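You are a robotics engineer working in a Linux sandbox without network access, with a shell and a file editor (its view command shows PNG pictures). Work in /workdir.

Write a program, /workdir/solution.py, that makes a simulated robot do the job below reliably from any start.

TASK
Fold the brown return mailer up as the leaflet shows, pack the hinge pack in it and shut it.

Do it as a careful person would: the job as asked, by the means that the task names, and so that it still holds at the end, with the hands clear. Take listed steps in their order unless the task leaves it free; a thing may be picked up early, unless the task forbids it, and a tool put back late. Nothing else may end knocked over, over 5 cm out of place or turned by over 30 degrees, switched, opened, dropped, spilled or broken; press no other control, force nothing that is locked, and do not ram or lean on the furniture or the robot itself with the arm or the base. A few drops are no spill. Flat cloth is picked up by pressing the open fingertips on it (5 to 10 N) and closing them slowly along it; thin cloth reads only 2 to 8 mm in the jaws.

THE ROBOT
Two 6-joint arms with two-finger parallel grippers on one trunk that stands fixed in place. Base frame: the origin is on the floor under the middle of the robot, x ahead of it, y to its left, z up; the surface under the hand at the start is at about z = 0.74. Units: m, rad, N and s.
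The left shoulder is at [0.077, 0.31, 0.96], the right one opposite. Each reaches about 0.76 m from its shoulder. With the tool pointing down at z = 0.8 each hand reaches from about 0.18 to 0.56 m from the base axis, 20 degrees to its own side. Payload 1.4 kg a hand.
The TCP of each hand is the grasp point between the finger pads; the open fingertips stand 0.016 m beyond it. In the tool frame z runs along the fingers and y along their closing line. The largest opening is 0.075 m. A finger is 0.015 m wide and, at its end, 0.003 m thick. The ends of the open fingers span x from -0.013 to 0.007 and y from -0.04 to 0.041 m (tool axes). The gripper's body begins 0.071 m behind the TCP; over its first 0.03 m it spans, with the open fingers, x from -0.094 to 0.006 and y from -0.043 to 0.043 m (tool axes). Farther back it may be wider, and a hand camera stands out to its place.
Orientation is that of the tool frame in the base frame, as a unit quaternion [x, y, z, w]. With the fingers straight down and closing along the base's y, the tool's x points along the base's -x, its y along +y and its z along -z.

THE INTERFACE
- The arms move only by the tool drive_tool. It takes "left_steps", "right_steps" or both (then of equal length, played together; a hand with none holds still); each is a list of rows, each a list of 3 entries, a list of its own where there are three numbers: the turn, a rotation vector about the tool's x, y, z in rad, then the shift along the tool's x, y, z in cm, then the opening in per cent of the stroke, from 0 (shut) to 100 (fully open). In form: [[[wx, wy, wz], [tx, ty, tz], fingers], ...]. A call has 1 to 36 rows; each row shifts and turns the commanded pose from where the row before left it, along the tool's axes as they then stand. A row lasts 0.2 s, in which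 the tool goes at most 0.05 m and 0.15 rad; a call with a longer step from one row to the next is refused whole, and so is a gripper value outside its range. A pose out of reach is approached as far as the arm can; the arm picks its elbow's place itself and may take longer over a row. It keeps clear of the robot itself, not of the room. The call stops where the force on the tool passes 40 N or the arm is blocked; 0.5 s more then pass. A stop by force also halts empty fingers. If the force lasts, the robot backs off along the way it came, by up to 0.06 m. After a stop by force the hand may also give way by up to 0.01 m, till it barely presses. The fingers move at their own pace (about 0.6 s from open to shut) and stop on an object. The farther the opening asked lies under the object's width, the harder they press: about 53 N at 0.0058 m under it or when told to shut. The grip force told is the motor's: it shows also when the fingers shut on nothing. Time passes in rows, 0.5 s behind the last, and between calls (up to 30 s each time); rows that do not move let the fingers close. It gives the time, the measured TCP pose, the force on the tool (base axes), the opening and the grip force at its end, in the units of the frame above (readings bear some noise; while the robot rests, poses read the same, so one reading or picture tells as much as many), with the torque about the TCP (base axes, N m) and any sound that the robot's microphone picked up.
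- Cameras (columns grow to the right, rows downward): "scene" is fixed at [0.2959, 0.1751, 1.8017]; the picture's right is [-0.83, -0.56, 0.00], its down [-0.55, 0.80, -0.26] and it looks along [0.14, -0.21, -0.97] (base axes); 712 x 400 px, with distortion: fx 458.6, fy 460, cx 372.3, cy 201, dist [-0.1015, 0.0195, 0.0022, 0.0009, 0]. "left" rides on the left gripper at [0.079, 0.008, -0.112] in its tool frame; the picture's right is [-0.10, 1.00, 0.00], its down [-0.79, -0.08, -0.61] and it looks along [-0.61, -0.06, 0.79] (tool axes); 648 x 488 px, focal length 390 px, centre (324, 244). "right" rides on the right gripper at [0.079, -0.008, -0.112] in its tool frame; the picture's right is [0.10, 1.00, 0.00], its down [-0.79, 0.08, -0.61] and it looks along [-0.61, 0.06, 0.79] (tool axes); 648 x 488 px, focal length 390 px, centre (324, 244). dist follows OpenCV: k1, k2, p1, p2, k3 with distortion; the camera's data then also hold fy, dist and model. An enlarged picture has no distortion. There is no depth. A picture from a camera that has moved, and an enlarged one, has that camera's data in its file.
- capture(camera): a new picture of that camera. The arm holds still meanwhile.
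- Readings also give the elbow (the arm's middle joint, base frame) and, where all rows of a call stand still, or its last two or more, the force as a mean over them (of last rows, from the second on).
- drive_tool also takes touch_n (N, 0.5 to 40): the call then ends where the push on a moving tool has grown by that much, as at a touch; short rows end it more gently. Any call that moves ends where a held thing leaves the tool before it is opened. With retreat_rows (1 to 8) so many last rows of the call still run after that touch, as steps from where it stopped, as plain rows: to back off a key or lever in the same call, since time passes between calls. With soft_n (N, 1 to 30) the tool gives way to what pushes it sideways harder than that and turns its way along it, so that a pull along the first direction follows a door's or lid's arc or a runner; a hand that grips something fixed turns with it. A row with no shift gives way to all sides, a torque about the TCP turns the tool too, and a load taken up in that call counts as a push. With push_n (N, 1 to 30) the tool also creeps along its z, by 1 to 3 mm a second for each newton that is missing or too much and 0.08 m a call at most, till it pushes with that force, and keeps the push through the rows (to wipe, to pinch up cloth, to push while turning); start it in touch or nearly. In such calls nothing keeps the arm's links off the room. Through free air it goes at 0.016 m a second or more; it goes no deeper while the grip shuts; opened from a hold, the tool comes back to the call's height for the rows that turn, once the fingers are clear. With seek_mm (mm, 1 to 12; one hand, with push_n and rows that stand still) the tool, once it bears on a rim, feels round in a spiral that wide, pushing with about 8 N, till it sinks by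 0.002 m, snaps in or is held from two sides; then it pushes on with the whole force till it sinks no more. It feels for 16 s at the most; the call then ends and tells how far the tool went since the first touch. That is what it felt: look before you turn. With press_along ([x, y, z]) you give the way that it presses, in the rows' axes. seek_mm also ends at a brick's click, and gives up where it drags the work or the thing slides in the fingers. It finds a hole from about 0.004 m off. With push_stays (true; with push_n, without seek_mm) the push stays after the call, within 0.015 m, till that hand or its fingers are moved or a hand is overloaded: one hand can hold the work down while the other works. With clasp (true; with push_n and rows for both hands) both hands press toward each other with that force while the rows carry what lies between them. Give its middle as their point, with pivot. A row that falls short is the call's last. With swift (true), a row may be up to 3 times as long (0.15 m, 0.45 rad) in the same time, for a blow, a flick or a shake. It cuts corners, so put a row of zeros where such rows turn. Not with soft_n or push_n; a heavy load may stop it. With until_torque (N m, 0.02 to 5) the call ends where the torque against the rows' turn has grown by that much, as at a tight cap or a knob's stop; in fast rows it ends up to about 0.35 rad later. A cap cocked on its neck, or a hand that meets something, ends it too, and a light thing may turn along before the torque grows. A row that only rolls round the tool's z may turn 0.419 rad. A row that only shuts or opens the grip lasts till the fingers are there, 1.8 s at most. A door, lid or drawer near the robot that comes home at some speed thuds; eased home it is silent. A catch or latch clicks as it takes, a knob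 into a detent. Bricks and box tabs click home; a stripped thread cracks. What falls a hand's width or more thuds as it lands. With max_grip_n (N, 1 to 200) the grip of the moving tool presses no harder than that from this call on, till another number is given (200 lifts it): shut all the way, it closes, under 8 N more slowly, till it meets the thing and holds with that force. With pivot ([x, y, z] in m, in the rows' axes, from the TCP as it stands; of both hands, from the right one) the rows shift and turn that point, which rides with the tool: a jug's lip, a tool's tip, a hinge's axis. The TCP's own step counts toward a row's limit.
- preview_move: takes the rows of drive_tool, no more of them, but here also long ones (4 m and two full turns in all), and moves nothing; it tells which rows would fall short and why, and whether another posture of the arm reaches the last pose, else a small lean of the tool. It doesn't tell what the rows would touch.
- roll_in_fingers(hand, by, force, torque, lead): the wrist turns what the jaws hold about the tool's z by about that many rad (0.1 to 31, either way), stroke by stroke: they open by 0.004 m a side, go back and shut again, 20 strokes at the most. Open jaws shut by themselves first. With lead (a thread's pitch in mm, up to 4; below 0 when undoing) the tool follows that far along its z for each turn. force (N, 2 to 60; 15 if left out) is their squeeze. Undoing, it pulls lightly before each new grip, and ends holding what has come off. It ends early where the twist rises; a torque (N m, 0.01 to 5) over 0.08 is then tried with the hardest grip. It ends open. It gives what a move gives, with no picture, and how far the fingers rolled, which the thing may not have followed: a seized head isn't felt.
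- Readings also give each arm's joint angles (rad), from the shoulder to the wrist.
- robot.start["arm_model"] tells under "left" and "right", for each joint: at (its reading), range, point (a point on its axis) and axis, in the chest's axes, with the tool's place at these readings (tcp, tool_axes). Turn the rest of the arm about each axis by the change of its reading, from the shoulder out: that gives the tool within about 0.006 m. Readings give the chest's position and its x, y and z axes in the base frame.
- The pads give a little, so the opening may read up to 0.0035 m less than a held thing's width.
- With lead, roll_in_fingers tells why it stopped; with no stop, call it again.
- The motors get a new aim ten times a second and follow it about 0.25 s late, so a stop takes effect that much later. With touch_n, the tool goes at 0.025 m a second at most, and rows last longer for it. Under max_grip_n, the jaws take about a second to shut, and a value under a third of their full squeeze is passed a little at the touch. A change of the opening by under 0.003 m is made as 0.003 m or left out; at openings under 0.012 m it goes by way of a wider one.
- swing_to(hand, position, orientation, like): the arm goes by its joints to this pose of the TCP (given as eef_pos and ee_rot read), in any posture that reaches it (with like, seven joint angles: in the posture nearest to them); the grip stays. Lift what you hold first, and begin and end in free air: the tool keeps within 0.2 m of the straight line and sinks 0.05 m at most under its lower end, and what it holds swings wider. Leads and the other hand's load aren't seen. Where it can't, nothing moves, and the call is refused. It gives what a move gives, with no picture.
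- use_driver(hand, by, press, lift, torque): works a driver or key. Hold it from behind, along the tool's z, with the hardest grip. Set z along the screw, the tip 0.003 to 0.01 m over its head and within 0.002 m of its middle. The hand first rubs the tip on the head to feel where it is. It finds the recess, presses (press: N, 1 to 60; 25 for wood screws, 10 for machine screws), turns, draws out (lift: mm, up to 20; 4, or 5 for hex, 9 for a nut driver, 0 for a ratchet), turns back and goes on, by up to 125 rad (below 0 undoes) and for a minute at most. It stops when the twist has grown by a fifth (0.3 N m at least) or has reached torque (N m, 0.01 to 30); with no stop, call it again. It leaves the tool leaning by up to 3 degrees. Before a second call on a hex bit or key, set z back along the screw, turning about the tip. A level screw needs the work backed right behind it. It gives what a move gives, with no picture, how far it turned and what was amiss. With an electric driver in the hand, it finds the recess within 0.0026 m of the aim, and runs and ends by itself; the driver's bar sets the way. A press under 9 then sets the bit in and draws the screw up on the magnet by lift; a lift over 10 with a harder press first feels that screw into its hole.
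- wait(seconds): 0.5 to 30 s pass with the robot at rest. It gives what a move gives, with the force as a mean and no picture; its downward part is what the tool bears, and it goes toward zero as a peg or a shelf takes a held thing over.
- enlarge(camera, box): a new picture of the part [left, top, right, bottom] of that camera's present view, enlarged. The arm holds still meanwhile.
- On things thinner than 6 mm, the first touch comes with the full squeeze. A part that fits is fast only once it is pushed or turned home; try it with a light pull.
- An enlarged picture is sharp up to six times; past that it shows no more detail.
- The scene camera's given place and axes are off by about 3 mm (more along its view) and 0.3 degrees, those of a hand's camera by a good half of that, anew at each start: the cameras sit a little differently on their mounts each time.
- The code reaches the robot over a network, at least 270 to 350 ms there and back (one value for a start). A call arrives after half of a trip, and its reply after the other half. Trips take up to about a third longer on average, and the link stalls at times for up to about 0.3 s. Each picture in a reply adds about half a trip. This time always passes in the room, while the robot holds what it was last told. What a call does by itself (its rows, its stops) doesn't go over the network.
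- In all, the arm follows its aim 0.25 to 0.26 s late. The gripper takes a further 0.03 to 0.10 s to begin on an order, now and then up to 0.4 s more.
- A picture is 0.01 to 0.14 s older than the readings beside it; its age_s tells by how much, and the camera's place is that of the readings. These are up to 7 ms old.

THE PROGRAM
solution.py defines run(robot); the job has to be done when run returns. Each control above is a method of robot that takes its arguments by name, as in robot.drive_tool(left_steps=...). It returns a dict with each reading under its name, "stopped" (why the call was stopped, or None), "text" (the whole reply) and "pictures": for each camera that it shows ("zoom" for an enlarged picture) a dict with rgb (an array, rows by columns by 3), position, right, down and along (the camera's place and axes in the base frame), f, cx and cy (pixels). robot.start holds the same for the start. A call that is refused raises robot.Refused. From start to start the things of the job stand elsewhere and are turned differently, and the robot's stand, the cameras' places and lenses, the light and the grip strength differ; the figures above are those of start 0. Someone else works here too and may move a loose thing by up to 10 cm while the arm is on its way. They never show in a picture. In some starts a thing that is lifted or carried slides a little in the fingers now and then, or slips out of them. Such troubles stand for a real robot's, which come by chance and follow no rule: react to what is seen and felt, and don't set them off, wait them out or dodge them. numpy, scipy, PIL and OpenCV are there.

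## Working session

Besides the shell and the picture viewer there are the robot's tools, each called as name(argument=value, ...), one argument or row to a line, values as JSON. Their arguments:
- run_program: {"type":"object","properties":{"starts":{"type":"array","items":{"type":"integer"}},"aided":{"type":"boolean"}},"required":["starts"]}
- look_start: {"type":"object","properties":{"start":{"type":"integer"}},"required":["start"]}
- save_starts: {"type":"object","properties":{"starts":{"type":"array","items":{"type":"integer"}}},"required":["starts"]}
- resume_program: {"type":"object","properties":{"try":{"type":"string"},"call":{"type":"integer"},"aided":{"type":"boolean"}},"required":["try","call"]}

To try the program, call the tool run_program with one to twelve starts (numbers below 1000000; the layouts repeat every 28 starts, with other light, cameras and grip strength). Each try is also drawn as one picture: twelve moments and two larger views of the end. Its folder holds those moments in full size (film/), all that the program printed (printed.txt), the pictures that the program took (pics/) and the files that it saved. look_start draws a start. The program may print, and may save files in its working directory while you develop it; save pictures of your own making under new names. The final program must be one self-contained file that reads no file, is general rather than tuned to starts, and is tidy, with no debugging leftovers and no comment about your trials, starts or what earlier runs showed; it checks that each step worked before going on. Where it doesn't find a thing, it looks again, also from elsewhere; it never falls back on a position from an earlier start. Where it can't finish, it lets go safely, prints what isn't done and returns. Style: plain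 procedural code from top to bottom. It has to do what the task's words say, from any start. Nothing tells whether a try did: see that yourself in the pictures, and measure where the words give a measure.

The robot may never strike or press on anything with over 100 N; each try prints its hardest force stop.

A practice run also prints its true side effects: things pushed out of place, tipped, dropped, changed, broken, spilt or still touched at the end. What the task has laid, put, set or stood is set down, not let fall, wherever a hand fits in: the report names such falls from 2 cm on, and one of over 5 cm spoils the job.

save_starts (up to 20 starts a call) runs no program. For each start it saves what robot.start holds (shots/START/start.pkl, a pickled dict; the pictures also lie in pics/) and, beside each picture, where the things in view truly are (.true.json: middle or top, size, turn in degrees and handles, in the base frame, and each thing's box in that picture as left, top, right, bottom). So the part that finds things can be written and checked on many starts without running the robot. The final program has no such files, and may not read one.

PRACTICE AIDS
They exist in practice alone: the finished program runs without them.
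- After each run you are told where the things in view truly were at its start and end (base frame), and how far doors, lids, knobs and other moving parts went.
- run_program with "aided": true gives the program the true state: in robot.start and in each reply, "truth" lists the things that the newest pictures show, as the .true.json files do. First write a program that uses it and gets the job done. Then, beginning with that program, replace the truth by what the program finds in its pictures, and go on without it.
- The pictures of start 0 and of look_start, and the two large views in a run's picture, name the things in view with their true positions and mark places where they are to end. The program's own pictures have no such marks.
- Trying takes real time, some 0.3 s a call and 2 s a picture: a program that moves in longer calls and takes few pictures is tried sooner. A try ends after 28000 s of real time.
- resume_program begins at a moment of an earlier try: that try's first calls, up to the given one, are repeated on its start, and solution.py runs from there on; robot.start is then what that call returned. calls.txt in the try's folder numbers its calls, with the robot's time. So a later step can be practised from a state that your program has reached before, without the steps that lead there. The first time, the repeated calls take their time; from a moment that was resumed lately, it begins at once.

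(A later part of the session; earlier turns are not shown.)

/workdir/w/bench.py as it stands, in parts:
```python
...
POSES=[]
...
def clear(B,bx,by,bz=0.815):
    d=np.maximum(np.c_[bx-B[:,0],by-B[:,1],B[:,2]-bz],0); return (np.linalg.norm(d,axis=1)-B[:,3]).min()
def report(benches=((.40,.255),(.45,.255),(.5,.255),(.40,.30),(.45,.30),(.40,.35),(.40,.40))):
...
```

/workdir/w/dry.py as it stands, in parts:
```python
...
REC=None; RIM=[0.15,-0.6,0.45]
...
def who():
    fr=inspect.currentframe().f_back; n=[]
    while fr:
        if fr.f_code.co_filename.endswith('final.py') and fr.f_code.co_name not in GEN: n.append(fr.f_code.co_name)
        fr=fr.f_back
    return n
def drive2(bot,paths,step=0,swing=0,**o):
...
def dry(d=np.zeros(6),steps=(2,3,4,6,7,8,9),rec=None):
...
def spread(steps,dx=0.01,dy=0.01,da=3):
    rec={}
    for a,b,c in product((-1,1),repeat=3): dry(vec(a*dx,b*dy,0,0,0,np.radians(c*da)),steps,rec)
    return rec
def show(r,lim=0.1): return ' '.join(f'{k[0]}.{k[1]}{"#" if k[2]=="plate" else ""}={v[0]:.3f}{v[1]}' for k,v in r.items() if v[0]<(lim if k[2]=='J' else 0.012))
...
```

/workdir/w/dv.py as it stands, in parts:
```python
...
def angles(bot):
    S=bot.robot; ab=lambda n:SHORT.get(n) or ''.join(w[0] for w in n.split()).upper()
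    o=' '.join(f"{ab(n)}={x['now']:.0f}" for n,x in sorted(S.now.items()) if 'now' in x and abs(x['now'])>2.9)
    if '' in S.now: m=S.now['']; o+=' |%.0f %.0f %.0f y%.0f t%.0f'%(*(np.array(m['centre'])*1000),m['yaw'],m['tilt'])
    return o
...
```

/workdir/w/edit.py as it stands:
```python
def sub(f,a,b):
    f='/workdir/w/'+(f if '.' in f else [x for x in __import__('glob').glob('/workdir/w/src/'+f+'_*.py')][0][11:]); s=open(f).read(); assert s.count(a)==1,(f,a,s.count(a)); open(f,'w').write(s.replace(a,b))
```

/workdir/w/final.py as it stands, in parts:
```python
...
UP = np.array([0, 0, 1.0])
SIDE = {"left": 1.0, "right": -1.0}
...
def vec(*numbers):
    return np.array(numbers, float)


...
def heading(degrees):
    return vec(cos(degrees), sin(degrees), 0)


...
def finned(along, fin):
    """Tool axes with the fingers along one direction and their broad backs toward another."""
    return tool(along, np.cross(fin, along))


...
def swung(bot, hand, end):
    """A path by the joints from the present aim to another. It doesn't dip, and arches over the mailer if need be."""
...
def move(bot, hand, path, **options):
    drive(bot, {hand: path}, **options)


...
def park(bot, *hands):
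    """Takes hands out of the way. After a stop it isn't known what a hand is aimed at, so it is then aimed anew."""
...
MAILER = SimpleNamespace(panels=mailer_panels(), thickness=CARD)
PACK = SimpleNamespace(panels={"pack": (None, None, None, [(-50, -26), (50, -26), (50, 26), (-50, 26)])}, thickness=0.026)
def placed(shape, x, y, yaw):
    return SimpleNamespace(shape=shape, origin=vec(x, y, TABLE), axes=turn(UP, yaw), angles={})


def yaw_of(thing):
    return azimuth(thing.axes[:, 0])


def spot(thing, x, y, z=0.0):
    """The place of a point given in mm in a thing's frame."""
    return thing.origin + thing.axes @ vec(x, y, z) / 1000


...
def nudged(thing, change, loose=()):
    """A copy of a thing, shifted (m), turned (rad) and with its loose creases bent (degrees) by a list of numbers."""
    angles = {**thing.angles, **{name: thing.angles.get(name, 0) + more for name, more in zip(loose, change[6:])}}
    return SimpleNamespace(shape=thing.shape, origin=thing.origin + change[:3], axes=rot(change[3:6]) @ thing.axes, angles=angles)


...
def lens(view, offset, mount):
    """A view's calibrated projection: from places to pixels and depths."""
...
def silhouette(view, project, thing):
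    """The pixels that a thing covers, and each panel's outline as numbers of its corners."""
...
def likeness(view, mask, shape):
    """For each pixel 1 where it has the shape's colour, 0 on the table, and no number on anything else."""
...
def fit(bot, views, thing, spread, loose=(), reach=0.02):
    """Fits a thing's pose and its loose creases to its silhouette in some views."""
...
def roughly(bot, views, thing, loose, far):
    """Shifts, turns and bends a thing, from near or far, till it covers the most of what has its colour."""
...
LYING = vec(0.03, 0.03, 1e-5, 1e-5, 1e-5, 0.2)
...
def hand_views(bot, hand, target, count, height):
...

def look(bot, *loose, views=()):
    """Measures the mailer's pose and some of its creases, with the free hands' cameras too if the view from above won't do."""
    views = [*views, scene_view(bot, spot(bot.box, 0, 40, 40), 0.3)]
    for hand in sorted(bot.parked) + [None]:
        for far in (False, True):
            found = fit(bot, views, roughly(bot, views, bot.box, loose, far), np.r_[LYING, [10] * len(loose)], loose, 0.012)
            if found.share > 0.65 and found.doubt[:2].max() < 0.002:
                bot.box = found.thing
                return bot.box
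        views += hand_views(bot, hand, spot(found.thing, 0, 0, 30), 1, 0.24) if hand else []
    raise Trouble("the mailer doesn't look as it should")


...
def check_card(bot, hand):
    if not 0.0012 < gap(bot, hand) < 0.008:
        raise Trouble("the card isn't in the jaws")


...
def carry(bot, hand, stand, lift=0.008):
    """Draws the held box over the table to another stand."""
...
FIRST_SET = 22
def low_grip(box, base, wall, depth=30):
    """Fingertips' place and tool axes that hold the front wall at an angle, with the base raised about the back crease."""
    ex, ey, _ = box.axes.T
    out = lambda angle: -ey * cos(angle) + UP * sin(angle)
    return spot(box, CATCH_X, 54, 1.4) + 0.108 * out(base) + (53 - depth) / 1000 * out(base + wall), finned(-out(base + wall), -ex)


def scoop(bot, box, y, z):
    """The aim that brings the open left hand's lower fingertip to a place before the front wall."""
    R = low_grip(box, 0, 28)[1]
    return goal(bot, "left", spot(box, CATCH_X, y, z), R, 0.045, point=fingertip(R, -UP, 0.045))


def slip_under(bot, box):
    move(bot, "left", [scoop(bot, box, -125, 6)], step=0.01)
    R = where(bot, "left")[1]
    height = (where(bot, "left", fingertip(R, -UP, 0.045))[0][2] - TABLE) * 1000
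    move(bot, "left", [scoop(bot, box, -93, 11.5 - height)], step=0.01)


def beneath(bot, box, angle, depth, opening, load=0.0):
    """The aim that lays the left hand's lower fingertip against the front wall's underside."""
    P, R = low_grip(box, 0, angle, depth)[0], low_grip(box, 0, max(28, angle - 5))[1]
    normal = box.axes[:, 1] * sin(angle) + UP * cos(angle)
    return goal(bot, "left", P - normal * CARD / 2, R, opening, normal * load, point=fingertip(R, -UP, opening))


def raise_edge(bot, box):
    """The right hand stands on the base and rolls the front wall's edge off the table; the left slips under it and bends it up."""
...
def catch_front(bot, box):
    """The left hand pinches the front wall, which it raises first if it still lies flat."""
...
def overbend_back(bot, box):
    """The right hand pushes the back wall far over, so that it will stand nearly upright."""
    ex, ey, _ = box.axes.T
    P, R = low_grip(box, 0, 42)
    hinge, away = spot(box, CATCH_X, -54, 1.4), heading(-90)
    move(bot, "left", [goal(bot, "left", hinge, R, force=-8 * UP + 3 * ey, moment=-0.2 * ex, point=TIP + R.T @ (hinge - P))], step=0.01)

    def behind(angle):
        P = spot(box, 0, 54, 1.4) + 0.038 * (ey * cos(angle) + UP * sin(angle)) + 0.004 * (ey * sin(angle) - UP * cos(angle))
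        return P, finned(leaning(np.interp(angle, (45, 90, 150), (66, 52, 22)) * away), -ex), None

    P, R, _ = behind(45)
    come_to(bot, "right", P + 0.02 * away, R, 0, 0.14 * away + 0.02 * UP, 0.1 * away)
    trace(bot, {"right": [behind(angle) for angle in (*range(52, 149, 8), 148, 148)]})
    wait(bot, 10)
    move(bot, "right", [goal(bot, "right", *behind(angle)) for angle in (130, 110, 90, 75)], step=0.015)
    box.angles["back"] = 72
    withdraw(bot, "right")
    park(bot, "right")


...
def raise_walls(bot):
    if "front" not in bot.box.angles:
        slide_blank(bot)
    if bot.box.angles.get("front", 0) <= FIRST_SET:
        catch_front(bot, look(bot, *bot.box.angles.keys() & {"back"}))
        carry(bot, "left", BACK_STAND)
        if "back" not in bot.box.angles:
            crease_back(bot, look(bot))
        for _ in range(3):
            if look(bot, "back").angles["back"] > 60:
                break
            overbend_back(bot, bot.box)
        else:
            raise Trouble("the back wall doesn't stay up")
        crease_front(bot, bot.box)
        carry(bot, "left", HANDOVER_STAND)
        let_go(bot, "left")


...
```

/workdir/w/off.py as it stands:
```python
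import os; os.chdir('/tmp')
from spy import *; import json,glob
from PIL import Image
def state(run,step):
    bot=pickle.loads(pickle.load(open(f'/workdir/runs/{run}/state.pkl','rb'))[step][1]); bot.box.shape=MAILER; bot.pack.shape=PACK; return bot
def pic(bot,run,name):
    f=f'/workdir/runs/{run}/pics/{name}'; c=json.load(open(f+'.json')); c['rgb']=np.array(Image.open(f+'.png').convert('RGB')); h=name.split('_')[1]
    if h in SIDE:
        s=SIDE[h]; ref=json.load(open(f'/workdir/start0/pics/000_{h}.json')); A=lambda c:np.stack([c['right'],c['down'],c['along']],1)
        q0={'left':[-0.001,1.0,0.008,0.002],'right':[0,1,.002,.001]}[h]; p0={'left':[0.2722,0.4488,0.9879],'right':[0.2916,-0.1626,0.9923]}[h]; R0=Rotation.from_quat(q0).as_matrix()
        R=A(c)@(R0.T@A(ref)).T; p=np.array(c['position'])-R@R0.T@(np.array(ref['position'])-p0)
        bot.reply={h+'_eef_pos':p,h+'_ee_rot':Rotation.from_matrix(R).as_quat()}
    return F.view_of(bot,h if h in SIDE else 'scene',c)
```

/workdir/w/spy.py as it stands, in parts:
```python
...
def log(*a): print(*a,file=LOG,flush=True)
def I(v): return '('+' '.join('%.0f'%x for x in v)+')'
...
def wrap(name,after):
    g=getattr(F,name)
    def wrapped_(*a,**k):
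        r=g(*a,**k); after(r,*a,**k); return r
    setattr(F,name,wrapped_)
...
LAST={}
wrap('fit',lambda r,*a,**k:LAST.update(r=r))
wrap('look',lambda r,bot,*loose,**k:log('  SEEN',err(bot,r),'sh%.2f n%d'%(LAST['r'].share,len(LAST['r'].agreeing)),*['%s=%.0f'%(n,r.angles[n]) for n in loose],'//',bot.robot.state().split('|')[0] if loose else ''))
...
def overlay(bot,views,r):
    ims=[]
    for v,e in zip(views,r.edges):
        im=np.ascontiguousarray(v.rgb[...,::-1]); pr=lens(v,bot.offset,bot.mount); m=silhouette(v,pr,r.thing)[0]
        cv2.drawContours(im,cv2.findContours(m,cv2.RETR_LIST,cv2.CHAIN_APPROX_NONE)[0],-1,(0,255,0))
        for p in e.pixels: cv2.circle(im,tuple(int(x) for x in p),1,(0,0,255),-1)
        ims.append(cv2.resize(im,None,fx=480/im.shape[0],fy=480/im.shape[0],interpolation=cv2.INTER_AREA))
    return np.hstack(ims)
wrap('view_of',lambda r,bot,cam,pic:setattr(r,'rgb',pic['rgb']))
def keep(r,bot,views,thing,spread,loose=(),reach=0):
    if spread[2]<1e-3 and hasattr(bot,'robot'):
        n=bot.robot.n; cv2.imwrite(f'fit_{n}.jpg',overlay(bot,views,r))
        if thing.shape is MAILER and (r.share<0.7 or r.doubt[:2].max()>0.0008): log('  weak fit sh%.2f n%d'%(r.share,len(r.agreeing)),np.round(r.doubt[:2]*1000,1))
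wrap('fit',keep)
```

View /workdir/w/a.jpg

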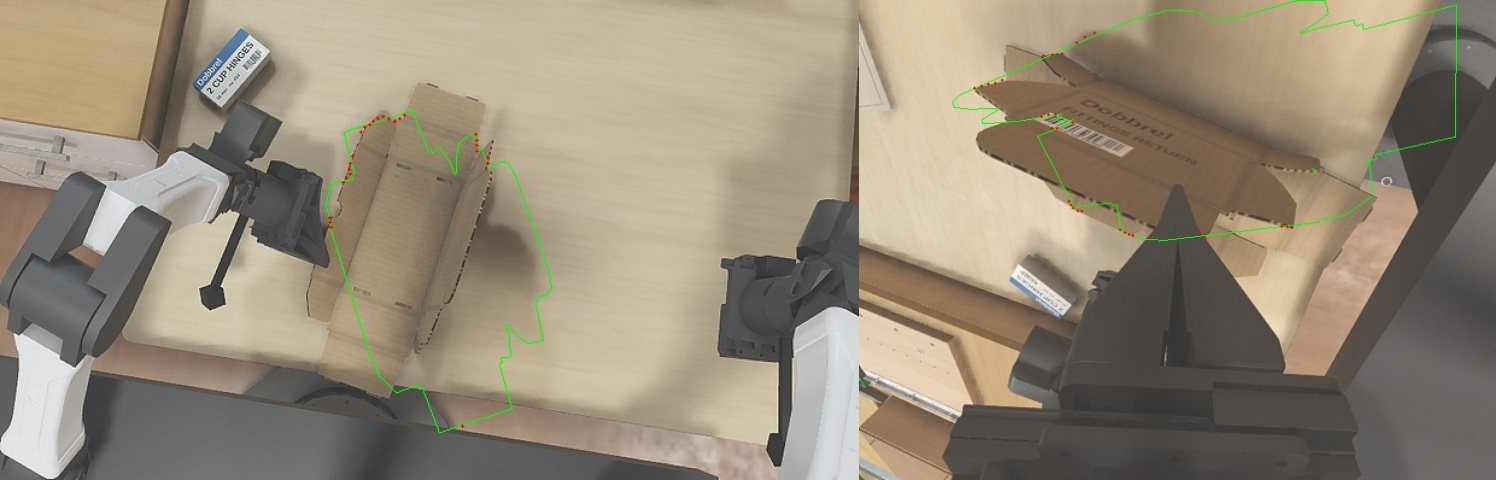

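```bash
cd /workdir; ls runs/075_start2/pics | grep -E '^21[0-9]' | tr '\n' ' '; cd w; python3 - <<'E'
from off import *
bot=state('075_start2',2)
import glob
names=sorted(os.path.basename(f)[:-4] for f in glob.glob('/workdir/runs/075_start2/pics/21[68]*.png')); print(names)
V=[pic(bot,'075_start2',n) for n in names]
box=placed(MAILER,0.385,-0.046,170); box.angles=dict(front=39,back=86)
ims=[]
for v in V:
    r=fit(bot,[v],box,np.r_[LYING,10],('back',),0.012); print(r.share,len(r.agreeing),r.thing.origin,r.thing.angles)
    pr=lens(v,bot.offset,bot.mount); m=silhouette(v,pr,r.thing)[0]; L=likeness(v,m,MAILER)
    im=np.repeat(np.uint8(np.clip(np.nan_to_num(L)*140+45,0,255))[...,None],3,2); im[np.isnan(L)]=(120,0,0)
    cv2.drawContours(im,cv2.findContours(m,cv2.RETR_LIST,cv2.CHAIN_APPROX_NONE)[0],-1,(0,255,0))
    for p in r.edges[0].pixels: cv2.circle(im,tuple(int(x) for x in p),1,(0,0,255),-1)
    ims.append(cv2.resize(im,None,fx=480/im.shape[0],fy=480/im.shape[0],interpolation=cv2.INTER_AREA))
cv2.imwrite('/workdir/w/a.jpg',np.hstack(ims))
E
```

```text
Traceback (most recent call last):
  File "<stdin>", line 1, in <module>
  File "/workdir/w/off.py", line 2, in <module>
    from spy import *; import json,glob
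    ^^^^^^^^^^^^^^^^^
ModuleNotFoundError: No module named 'spy'
```

View /workdir/w/a.jpg

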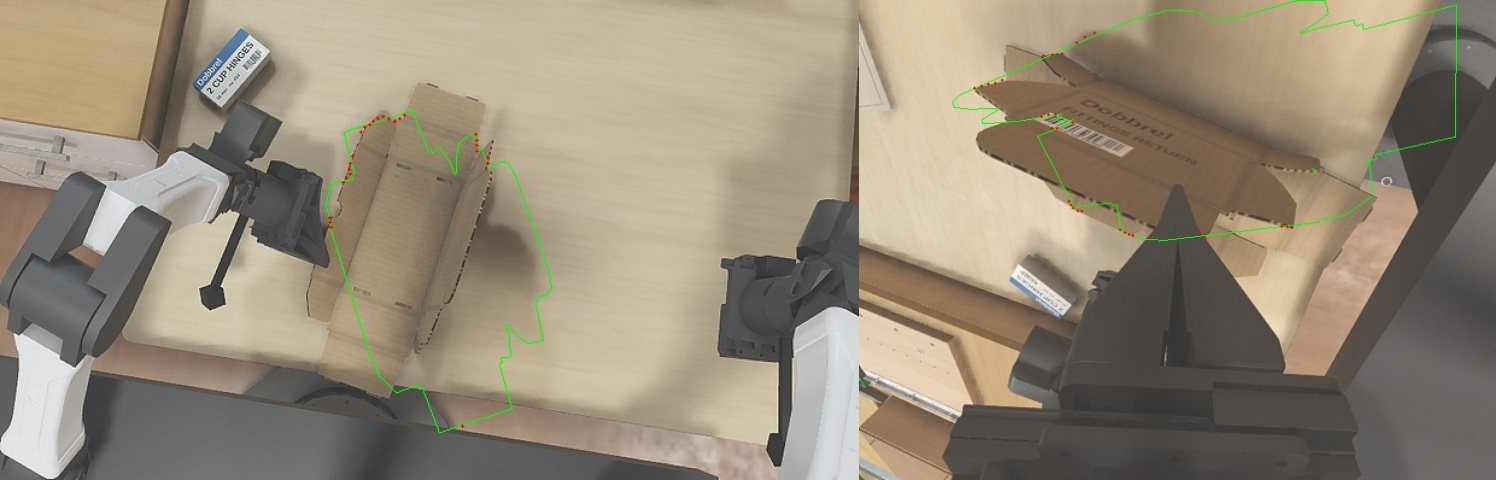

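```bash
cd /workdir/w; sed -i "1s#.*#import os,sys; sys.path.insert(0,'/workdir/w'); os.chdir('/tmp')#" off.py; cat >> off.py <<'E'
def views(bot,run,*calls): return [pic(bot,run,os.path.basename(f)[:-4]) for c in calls for f in sorted(glob.glob(f'/workdir/runs/{run}/pics/{c:03d}_*.png'))]
def lmap(bot,v,r,i=0):
    pr=lens(v,bot.offset,bot.mount); m=silhouette(v,pr,r.thing)[0]; L=F.likeness(v,m,r.thing.shape)
    im=np.repeat(np.uint8(np.clip(np.nan_to_num(L)*140+45,0,255))[...,None],3,2); im[np.isnan(L)]=(120,0,0)
    cv2.drawContours(im,cv2.findContours(m,cv2.RETR_LIST,cv2.CHAIN_APPROX_NONE)[0],-1,(0,255,0))
    for p in r.edges[i].pixels: cv2.circle(im,tuple(int(x) for x in p),1,(0,0,255),-1)
    return cv2.resize(im,None,fx=420/im.shape[0],fy=420/im.shape[0],interpolation=cv2.INTER_AREA)
def save(ims): cv2.imwrite('/workdir/w/a.jpg',np.hstack(ims))
E
ls ../runs/075_start2/pics | wc -l;  ls ../runs/075_start2/pics | tail -24 | grep png | tr '\n' ' '
```

```text
164
220_zoom.png 231_zoom.png 256_zoom.png 258_right.png 263_zoom.png 265_left.png 274_zoom.png 276_right.png 282_zoom.png 284_left.png 292_zoom.png 295_right.png 
```

```bash
cd /workdir/w; cat >> off.py <<'E'
def views(bot,run,*calls):
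    import re
    L=[int(m.group(1)) for l in open(f'/workdir/runs/{run}/log.txt') for m in [re.match(r'\[(\d+)\].* (enlarge|capture) ',l)] if m]
    P=sorted(os.path.basename(f)[:-4] for f in glob.glob(f'/workdir/runs/{run}/pics/*.png'))[-len(L):]
    return [pic(bot,run,P[L.index(c)]) for c in calls]
E
python3 - <<'E'
from off import *
bot=state('075_start2',2)
V=views(bot,'075_start2',216,218)
box=placed(MAILER,0.385,-0.046,170); box.angles=dict(front=39,back=86)
ims=[]
for v in V:
    r=fit(bot,[v],box,np.r_[LYING,10],('back',),0.012); print(r.share,len(r.agreeing),r.thing.origin,r.thing.angles)
    ims.append(lmap(bot,v,r))
save(ims)
E
```

```text
0.7596899224806202 98 [ 0.38654197 -0.04476681  0.74      ] {'front': 39, 'back': np.float64(86.07472431016913)}
0.797979797979798 158 [ 0.38647537 -0.04348575  0.73999993] {'front': 39, 'back': np.float64(85.36859855006949)}
```

View /workdir/w/a.jpg

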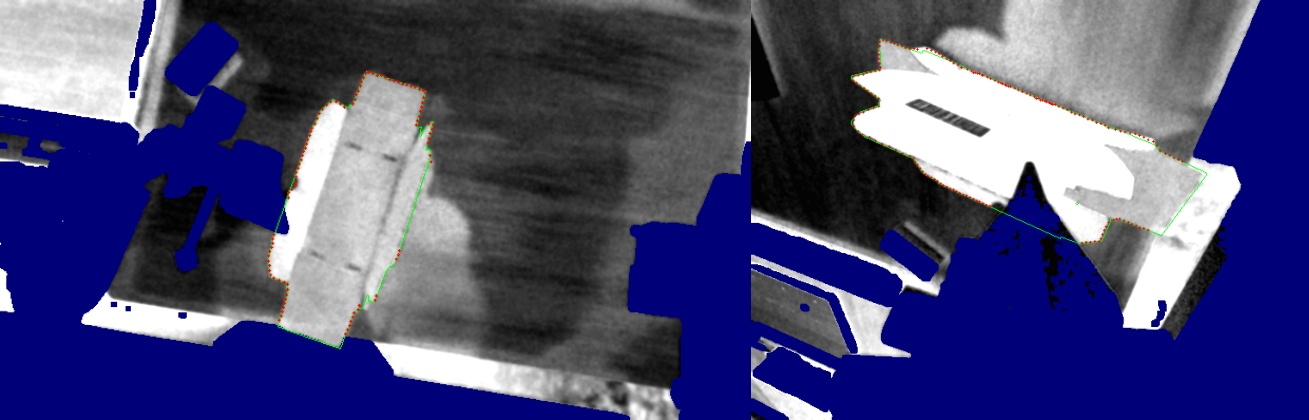

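```bash
cd /workdir/w; python3 - <<'E'
from off import *
bot=state('075_start2',2)
V=views(bot,'075_start2',216,218)
for v,pts in zip(V,({'wood':(560,150),'wood2':(300,60),'shadow':(445,220),'halfsh':(440,290),'armsh':(170,270),'rightsh':(690,150),'card':(360,200),'side':(395,100),'front':(315,150),'lid':(400,215)},{'wood':(150,250),'shadow':(230,42),'half':(330,80),'lid':(250,90),'flap':(160,125),'side':(420,190)})):
    k=v.red.shape[0]/420; g=np.log(cv2.GaussianBlur(v.rgb[...,1].astype(np.float32),(0,0),2)+4)
    print(' | '.join('%s %.2f %.3f %.3f'%(n,*[im[int(y*k)-3:int(y*k)+4,int(x*k)-3:int(x*k)+4].mean() for im in (g,v.red,v.yellow)]) for n,(x,y) in pts.items()))
E
```

```text
wood 5.25 0.065 0.221 | wood2 5.28 0.054 0.189 | shadow 4.56 0.126 0.296 | halfsh 5.09 0.098 0.285 | armsh 5.30 0.056 0.193 | rightsh 5.05 0.083 0.245 | card 4.91 0.127 0.338 | side 4.98 0.120 0.329 | front 4.82 0.147 0.357 | lid 4.75 0.127 0.308
wood 5.35 0.010 0.022 | shadow 4.70 0.159 0.364 | half 4.97 0.139 0.343 | lid 4.54 0.204 0.425 | flap 4.64 0.233 0.500 | side 4.92 0.157 0.376
```

```bash
cd /workdir/w; python3 - <<'E'
from edit import sub
sub('c','''def look(bot, *loose, views=()):''','''def best_fit(bot, views, loose, far):
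    """Shadows on the table pass for card, so the mailer is fitted from several first guesses."""
    guesses = [roughly(bot, views, bot.box, loose, far)]
    guesses += [roughly(bot, views, nudged(bot.box, np.r_[np.zeros(6), more], loose), (), far) for more in (-14, -7, 0, 7, 14) if loose and not far]
    return max((fit(bot, views, guess, np.r_[LYING, [10] * len(loose)], loose, 0.012) for guess in guesses),
               key=lambda found: found.share ** 2 * len(found.agreeing))


def look(bot, *loose, views=()):''')
sub('c','''            found = fit(bot, views, roughly(bot, views, bot.box, loose, far), np.r_[LYING, [10] * len(loose)], loose, 0.012)
''','''            found = best_fit(bot, views, loose, far)
''')
sub('c','hand_views(bot, hand, spot(found.thing, 0, 0, 30), 1, 0.24)','hand_views(bot, hand, spot(bot.box, 0, 0, 30), 1, 0.24)')
sub('e','''    if bot.box.angles.get("front", 0) <= FIRST_SET:
        catch_front(bot, look(bot, *bot.box.angles.keys() & {"back"}))''','''    if bot.box.angles.get("front", 0) < 55:
        catch_front(bot, look(bot, *sorted(bot.box.angles)))''')
sub('e','''            if look(bot, "back").angles["back"] > 60:''','''            if look(bot, "back", "front").angles["back"] > 60:''')
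sub('e','''    box.angles["back"] = 72
''','''    box.angles.update(back=80, front=38)
''')
sub('spy.py',"wrap('fit',lambda r,*a,**k:LAST.update(r=r))","wrap('fit',lambda r,*a,**k:LAST.update(r=r)); wrap('best_fit',lambda r,*a,**k:LAST.update(r=r))")
sub('spy.py','''def keep(r,bot,views,thing,spread,loose=(),reach=0):
    if spread[2]<1e-3 and hasattr(bot,'robot'):
        n=bot.robot.n; cv2.imwrite(f'fit_{n}.jpg',overlay(bot,views,r))
        if thing.shape is MAILER and (r.share<0.7 or r.doubt[:2].max()>0.0008): log('  weak fit sh%.2f n%d'%(r.share,len(r.agreeing)),np.round(r.doubt[:2]*1000,1))
wrap('fit',keep)''','''def keep(r,bot,views,loose,far):
    if hasattr(bot,'robot'):
        n=bot.robot.n; cv2.imwrite(f'fit_{n}{"f"*far}.jpg',overlay(bot,views,r))
        if r.share<0.7 or r.doubt[:2].max()>0.001: log('  weak fit sh%.2f n%d'%(r.share,len(r.agreeing)),np.round(r.doubt[:2]*1000,1))
wrap('best_fit',keep)
def keep2(r,bot,views,thing,spread,loose=(),reach=0):
    if thing.shape is PACK and hasattr(bot,'robot'): cv2.imwrite(f'pack_{bot.robot.n}.jpg',overlay(bot,views,r))
wrap('fit',keep2)''')
E
./mk; grep -E 'SEEN|weak|TROUBLE|STEP|look' ../runs/075_start1/log.txt | sed -n '/STEP 2/,/STEP 3/p' | cut -c1-130 | tail -14; python3 - <<'E'
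from off import *
bot=state('075_start2',2)
for c,(x,y,a),ang in ((193,(389,-22,170),dict(front=22,back=40)),(216,(389,-35,170),dict(front=38,back=80)),(223,(389,-35,170),dict(front=38,back=80)),(233,(390,-10,165),dict(front=22,back=82)),(250,(390,-10,165),dict(front=22,back=80))):
    bot.box=placed(MAILER,x/1000,y/1000,a); bot.box.angles=ang; t=time.time()
    r=F.best_fit(bot,views(bot,'075_start2',c),('back','front'),False); print(c,'%.2f'%r.share,len(r.agreeing),I(r.thing.origin*1000),I([yaw_of(r.thing),*r.thing.angles.values()]),'%.1fs'%(time.time()-t))
E
```

```text
[173] look<raise_walls enlarge scene
  weak fit sh0.42 n66 [1.1 1.2]
  weak fit sh0.41 n66 [1.1 1.1]
[174] hand_views<look l(71 -70 18) f(4 4 -6) c9 g2 r(55 134 242) f(0 -1 1) c4 g0 B=85 F=39 RBE=-7 |376 -35 741 y167 t0 P518,280,75
[175] hand_views<look capture right
  weak fit sh0.25 n81 [1.1 0.7]
  weak fit sh0.17 n50 [1.  1.2]
== TROUBLE raise the front and the back wall : the mailer doesn't look as it should @ raise_walls wrapped_ look
[180] look<raise_walls enlarge scene
  weak fit sh0.86 n117 [0.8 0.6]
  SEEN at 377 -37 y167 err -0.2 1.2 y0.4 sh0.86 n117 back=82 // B=82 F=19 LBE=-7 RBE=-7 
[187] look<raise_walls enlarge scene
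  SEEN at 388 -13 y166 err -1.3 -1.5 y0.3 sh0.89 n108 back=80 // B=80 F=27 LBE=-7 RBE=-7 
== STEP 3 fold the left ears and side wall after call 194
193 0.93 164 (389 -35 740) (170 25 46) 1.0s
216 0.76 98 (387 -44 740) (170 41 86) 1.0s
223 0.91 134 (386 -47 740) (171 24 82) 0.9s
233 0.76 109 (396 -14 740) (168 24 77) 0.8s
250 0.79 114 (393 -13 740) (166 24 76) 1.0s
```

```bash
cd /workdir/w; python3 - <<'E'
from edit import sub
sub('e','''def scoop(bot, box, y, z):
    """The aim that brings the open left hand's lower fingertip to a place before the front wall."""
    R = low_grip(box, 0, 28)[1]''','''def scoop(bot, box, y, z, dip=28):
    """The aim that brings the open left hand's lower fingertip to a place before the front wall."""
    R = low_grip(box, 0, dip)[1]''')
sub('e','''def slip_under(bot, box):
    move(bot, "left", [scoop(bot, box, -125, 6)], step=0.01)''','''def slip_under(bot, box, dip=28):
    move(bot, "left", [scoop(bot, box, -125, 6, dip)], step=0.01)''')
sub('e','[scoop(bot, box, -93, 11.5 - height)]','[scoop(bot, box, -93, 11.5 - height, dip)]')
sub('e','''def beneath(bot, box, angle, depth, opening, load=0.0):''','''def beneath(bot, box, angle, depth, opening, load=0.0, dip=28):''')
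sub('e','low_grip(box, 0, max(28, angle - 5))[1]','low_grip(box, 0, max(dip, angle - 5))[1]')
sub('e','''    if "front" in box.angles:
        move(bot, "left", swung(bot, "left", scoop(bot, box, -165, 70)) + [scoop(bot, box, -150, 14)], max_grip_n=200)
        slip_under(bot, box)
    else:
        raise_edge(bot, box)
    move(bot, "left", [beneath(bot, box, 18, 30, 0.045), beneath(bot, box, 24, 32, 0.045)], step=0.008)
    move(bot, "left", [beneath(bot, box, 28, 31, opening) for opening in (0.04, 0.03, 0.02, 0.01, 0, 0, 0, 0)])''','''    if "front" in box.angles:
        dip = 42
        move(bot, "left", swung(bot, "left", scoop(bot, box, -140, 70, dip)) + [scoop(bot, box, -130, 14, dip)], max_grip_n=200)
        slip_under(bot, box, dip)
    else:
        dip = 28
        raise_edge(bot, box)
    move(bot, "left", [beneath(bot, box, dip - less, depth, 0.045, dip=dip) for less, depth in ((10, 30), (4, 32))], step=0.008)
    move(bot, "left", [beneath(bot, box, dip, 31, opening, dip=dip) for opening in (0.04, 0.03, 0.02, 0.01, 0, 0, 0, 0)])''')
sub('e','''    check_card(bot, "left")
    box.angles["front"] = FIRST_SET
''','''    check_card(bot, "left")
    box.angles["front"] = dip
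''')
E
./mk; grep -n "STEP 1" -A60 ../runs/075_start0/log.txt | grep -E "take_pack|lay_pack|set_pack|TROUBLE|PACK|heard" | cut -c1-220 | head -20; python3 - <<'E'
from bench import *
dry(steps=(2,)); POSES.clear()
bot=SimpleNamespace(rim=D.RIM,reply={},clicks=0,parked=set(),adrift=set(),box=None,aim={},offset=dict.fromkeys(SIDE,np.zeros(12)),d=np.zeros(6))
for h in SIDE: bot.aim[h]=(vec(.28,.4*SIDE[h],.94),finned(-UP,heading(0)))
F.park(bot,*SIDE); D.REC={}
for y in (-0.01,-0.05,-0.1,-0.17):
    bot.box=placed(MAILER,.39,y,168); bot.box.angles=dict(front=20,back=80); POSES.clear(); D.REC.clear(); F.catch_front(bot,bot.box); F.carry(bot,'left',F.BACK_STAND); print(y,show(D.REC,0.05)); report(); F.park(bot,*SIDE)
E
```

```text
45-[37] find_pack<set_pack_aside enlarge scene
46-  PACK at 507 186 y92 err 2.6 1.1 y0.0 sh0.67
47-[38] take_pack<set_pack_aside l(-299 90 80) f(1 3 1) c9 g74  |395 -100 741 y-95 t0 P508,188,753,y-88,t0
48-[39] take_pack<set_pack_aside capture left
49-[40] come_to<take_pack l(-298 90 37) f(0 9 0) c3 g74  |395 -100 741 y-95 t0 P567,217,753,y-92,t0
50-[41] take_pack<set_pack_aside l(-298 90 13) f(0 9 -1) c1 g0  |395 -100 741 y-95 t0 P582,224,753,y-91,t0
51-[42] take_pack<set_pack_aside l(-298 89 46) f(0 -1 2) c3 g0  |395 -100 741 y-95 t0 P582,224,753,y-91,t0
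52-== TROUBLE lay the blank ready : the hinge pack isn't in the jaws @ make_ready set_pack_aside take_pack check_pack
57-[47] find_pack<set_pack_aside enlarge scene
58-  PACK at 581 221 y89 err 2.3 0.7 y0.2 sh0.66
59-[48] take_pack<set_pack_aside l(-339 156 84) f(3 -45 -9) c11 g74  |395 -100 741 y-95 t0 P582,224,753,y-91,t0
60-[49] take_pack<set_pack_aside capture left
61-[50] come_to<take_pack l(-340 163 40) f(3 -39 -5) c1 g74  |395 -100 741 y-95 t0 P582,224,753,y-91,t0
65-[54] take_pack<set_pack_aside l(-339 161 15) f(1 -10 -0) c3 g53  |395 -100 741 y-95 t0 P583,224,753,y-91,t0
66-[55] take_pack<set_pack_aside l(-340 152 42) f(0 0 2) c9 g53  |395 -100 741 y-95 t0 P573,225,780,y-91,t2
67-[56] set_pack_aside<make_ready l(-388 111 41) f(2 -7 1) c9 g53  |395 -100 741 y-95 t0 P536,275,778,y-90,t8
71-[60] lay_pack<set_pack_aside l(-387 119 18) f(3 -15 -1) c1 g53  |395 -100 741 y-95 t0 P544,275,756,y-90,t6
72-[61] lay_pack<set_pack_aside l(-387 118 86) f(2 -3 1) c10 g60  |395 -100 741 y-95 t0 P544,275,753,y-90,t0
73-[62] park<set_pack_aside l(-493 -144 182) f(2 -4 -3) c4 g60  |395 -100 741 y-95 t0 P544,275,753,y-90,t0
75-[64] find_pack<set_pack_aside enlarge sceneTraceback (most recent call last):
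  File "<stdin>", line 7, in <module>
  File "/workdir/w/dry.py", line 48, in <lambda>
    F.carry=lambda bot,h,stand,lift=0:carry2(bot,h,nudged(stand,d*0.5))
                                      ~~~~~~^^^^^^^^^^^^^^^^^^^^^^^^^^^
  File "/workdir/w/dry.py", line 29, in carry2
    st=partway(box,stand,t); Q=st.axes@box.axes.T; goal2(bot,hand,st.origin+Q@(a[0]-box.origin),Q@a[1],point=0*UP)
                                                   ~~~~~^^^^^^^^^^^^^^^^^^^^^^^^^^^^^^^^^^^^^^^^^^^^^^^^^^^^^^^^^^
  File "/workdir/w/dry.py", line 20, in goal2
    q,room=inverse(hand,P-R@point,R); n=who(); key=(n[0] if n[0] not in('scoop','beneath','bend_front') else n[1],hand[0],'J')
                                                            ~^^^
IndexError: list index out of range
```

```bash
cd /workdir/w; sed -i "s/    return n$/    return n or ['top','top']/" dry.py; python3 - <<'E'
from bench import *
dry(steps=(2,)); POSES.clear()
bot=SimpleNamespace(rim=D.RIM,reply={},clicks=0,parked=set(),adrift=set(),box=None,aim={},offset=dict.fromkeys(SIDE,np.zeros(12)),d=np.zeros(6))
for h in SIDE: bot.aim[h]=(vec(.28,.4*SIDE[h],.94),finned(-UP,heading(0)))
F.park(bot,*SIDE); D.REC={}
for y,a in ((-0.01,165),(-0.05,170),(-0.1,173),(-0.17,180)):
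    bot.box=placed(MAILER,.39,y,a); bot.box.angles=dict(front=20,back=80); POSES.clear(); D.REC.clear(); F.catch_front(bot,bot.box); F.carry(bot,'left',F.BACK_STAND); print(y,show(D.REC,0.05)); report(); F.park(bot,*SIDE)
E
cd ..; w/sol "tries=3"
```

```text
-0.01 
-0.05 
-0.1 
-0.17 
```

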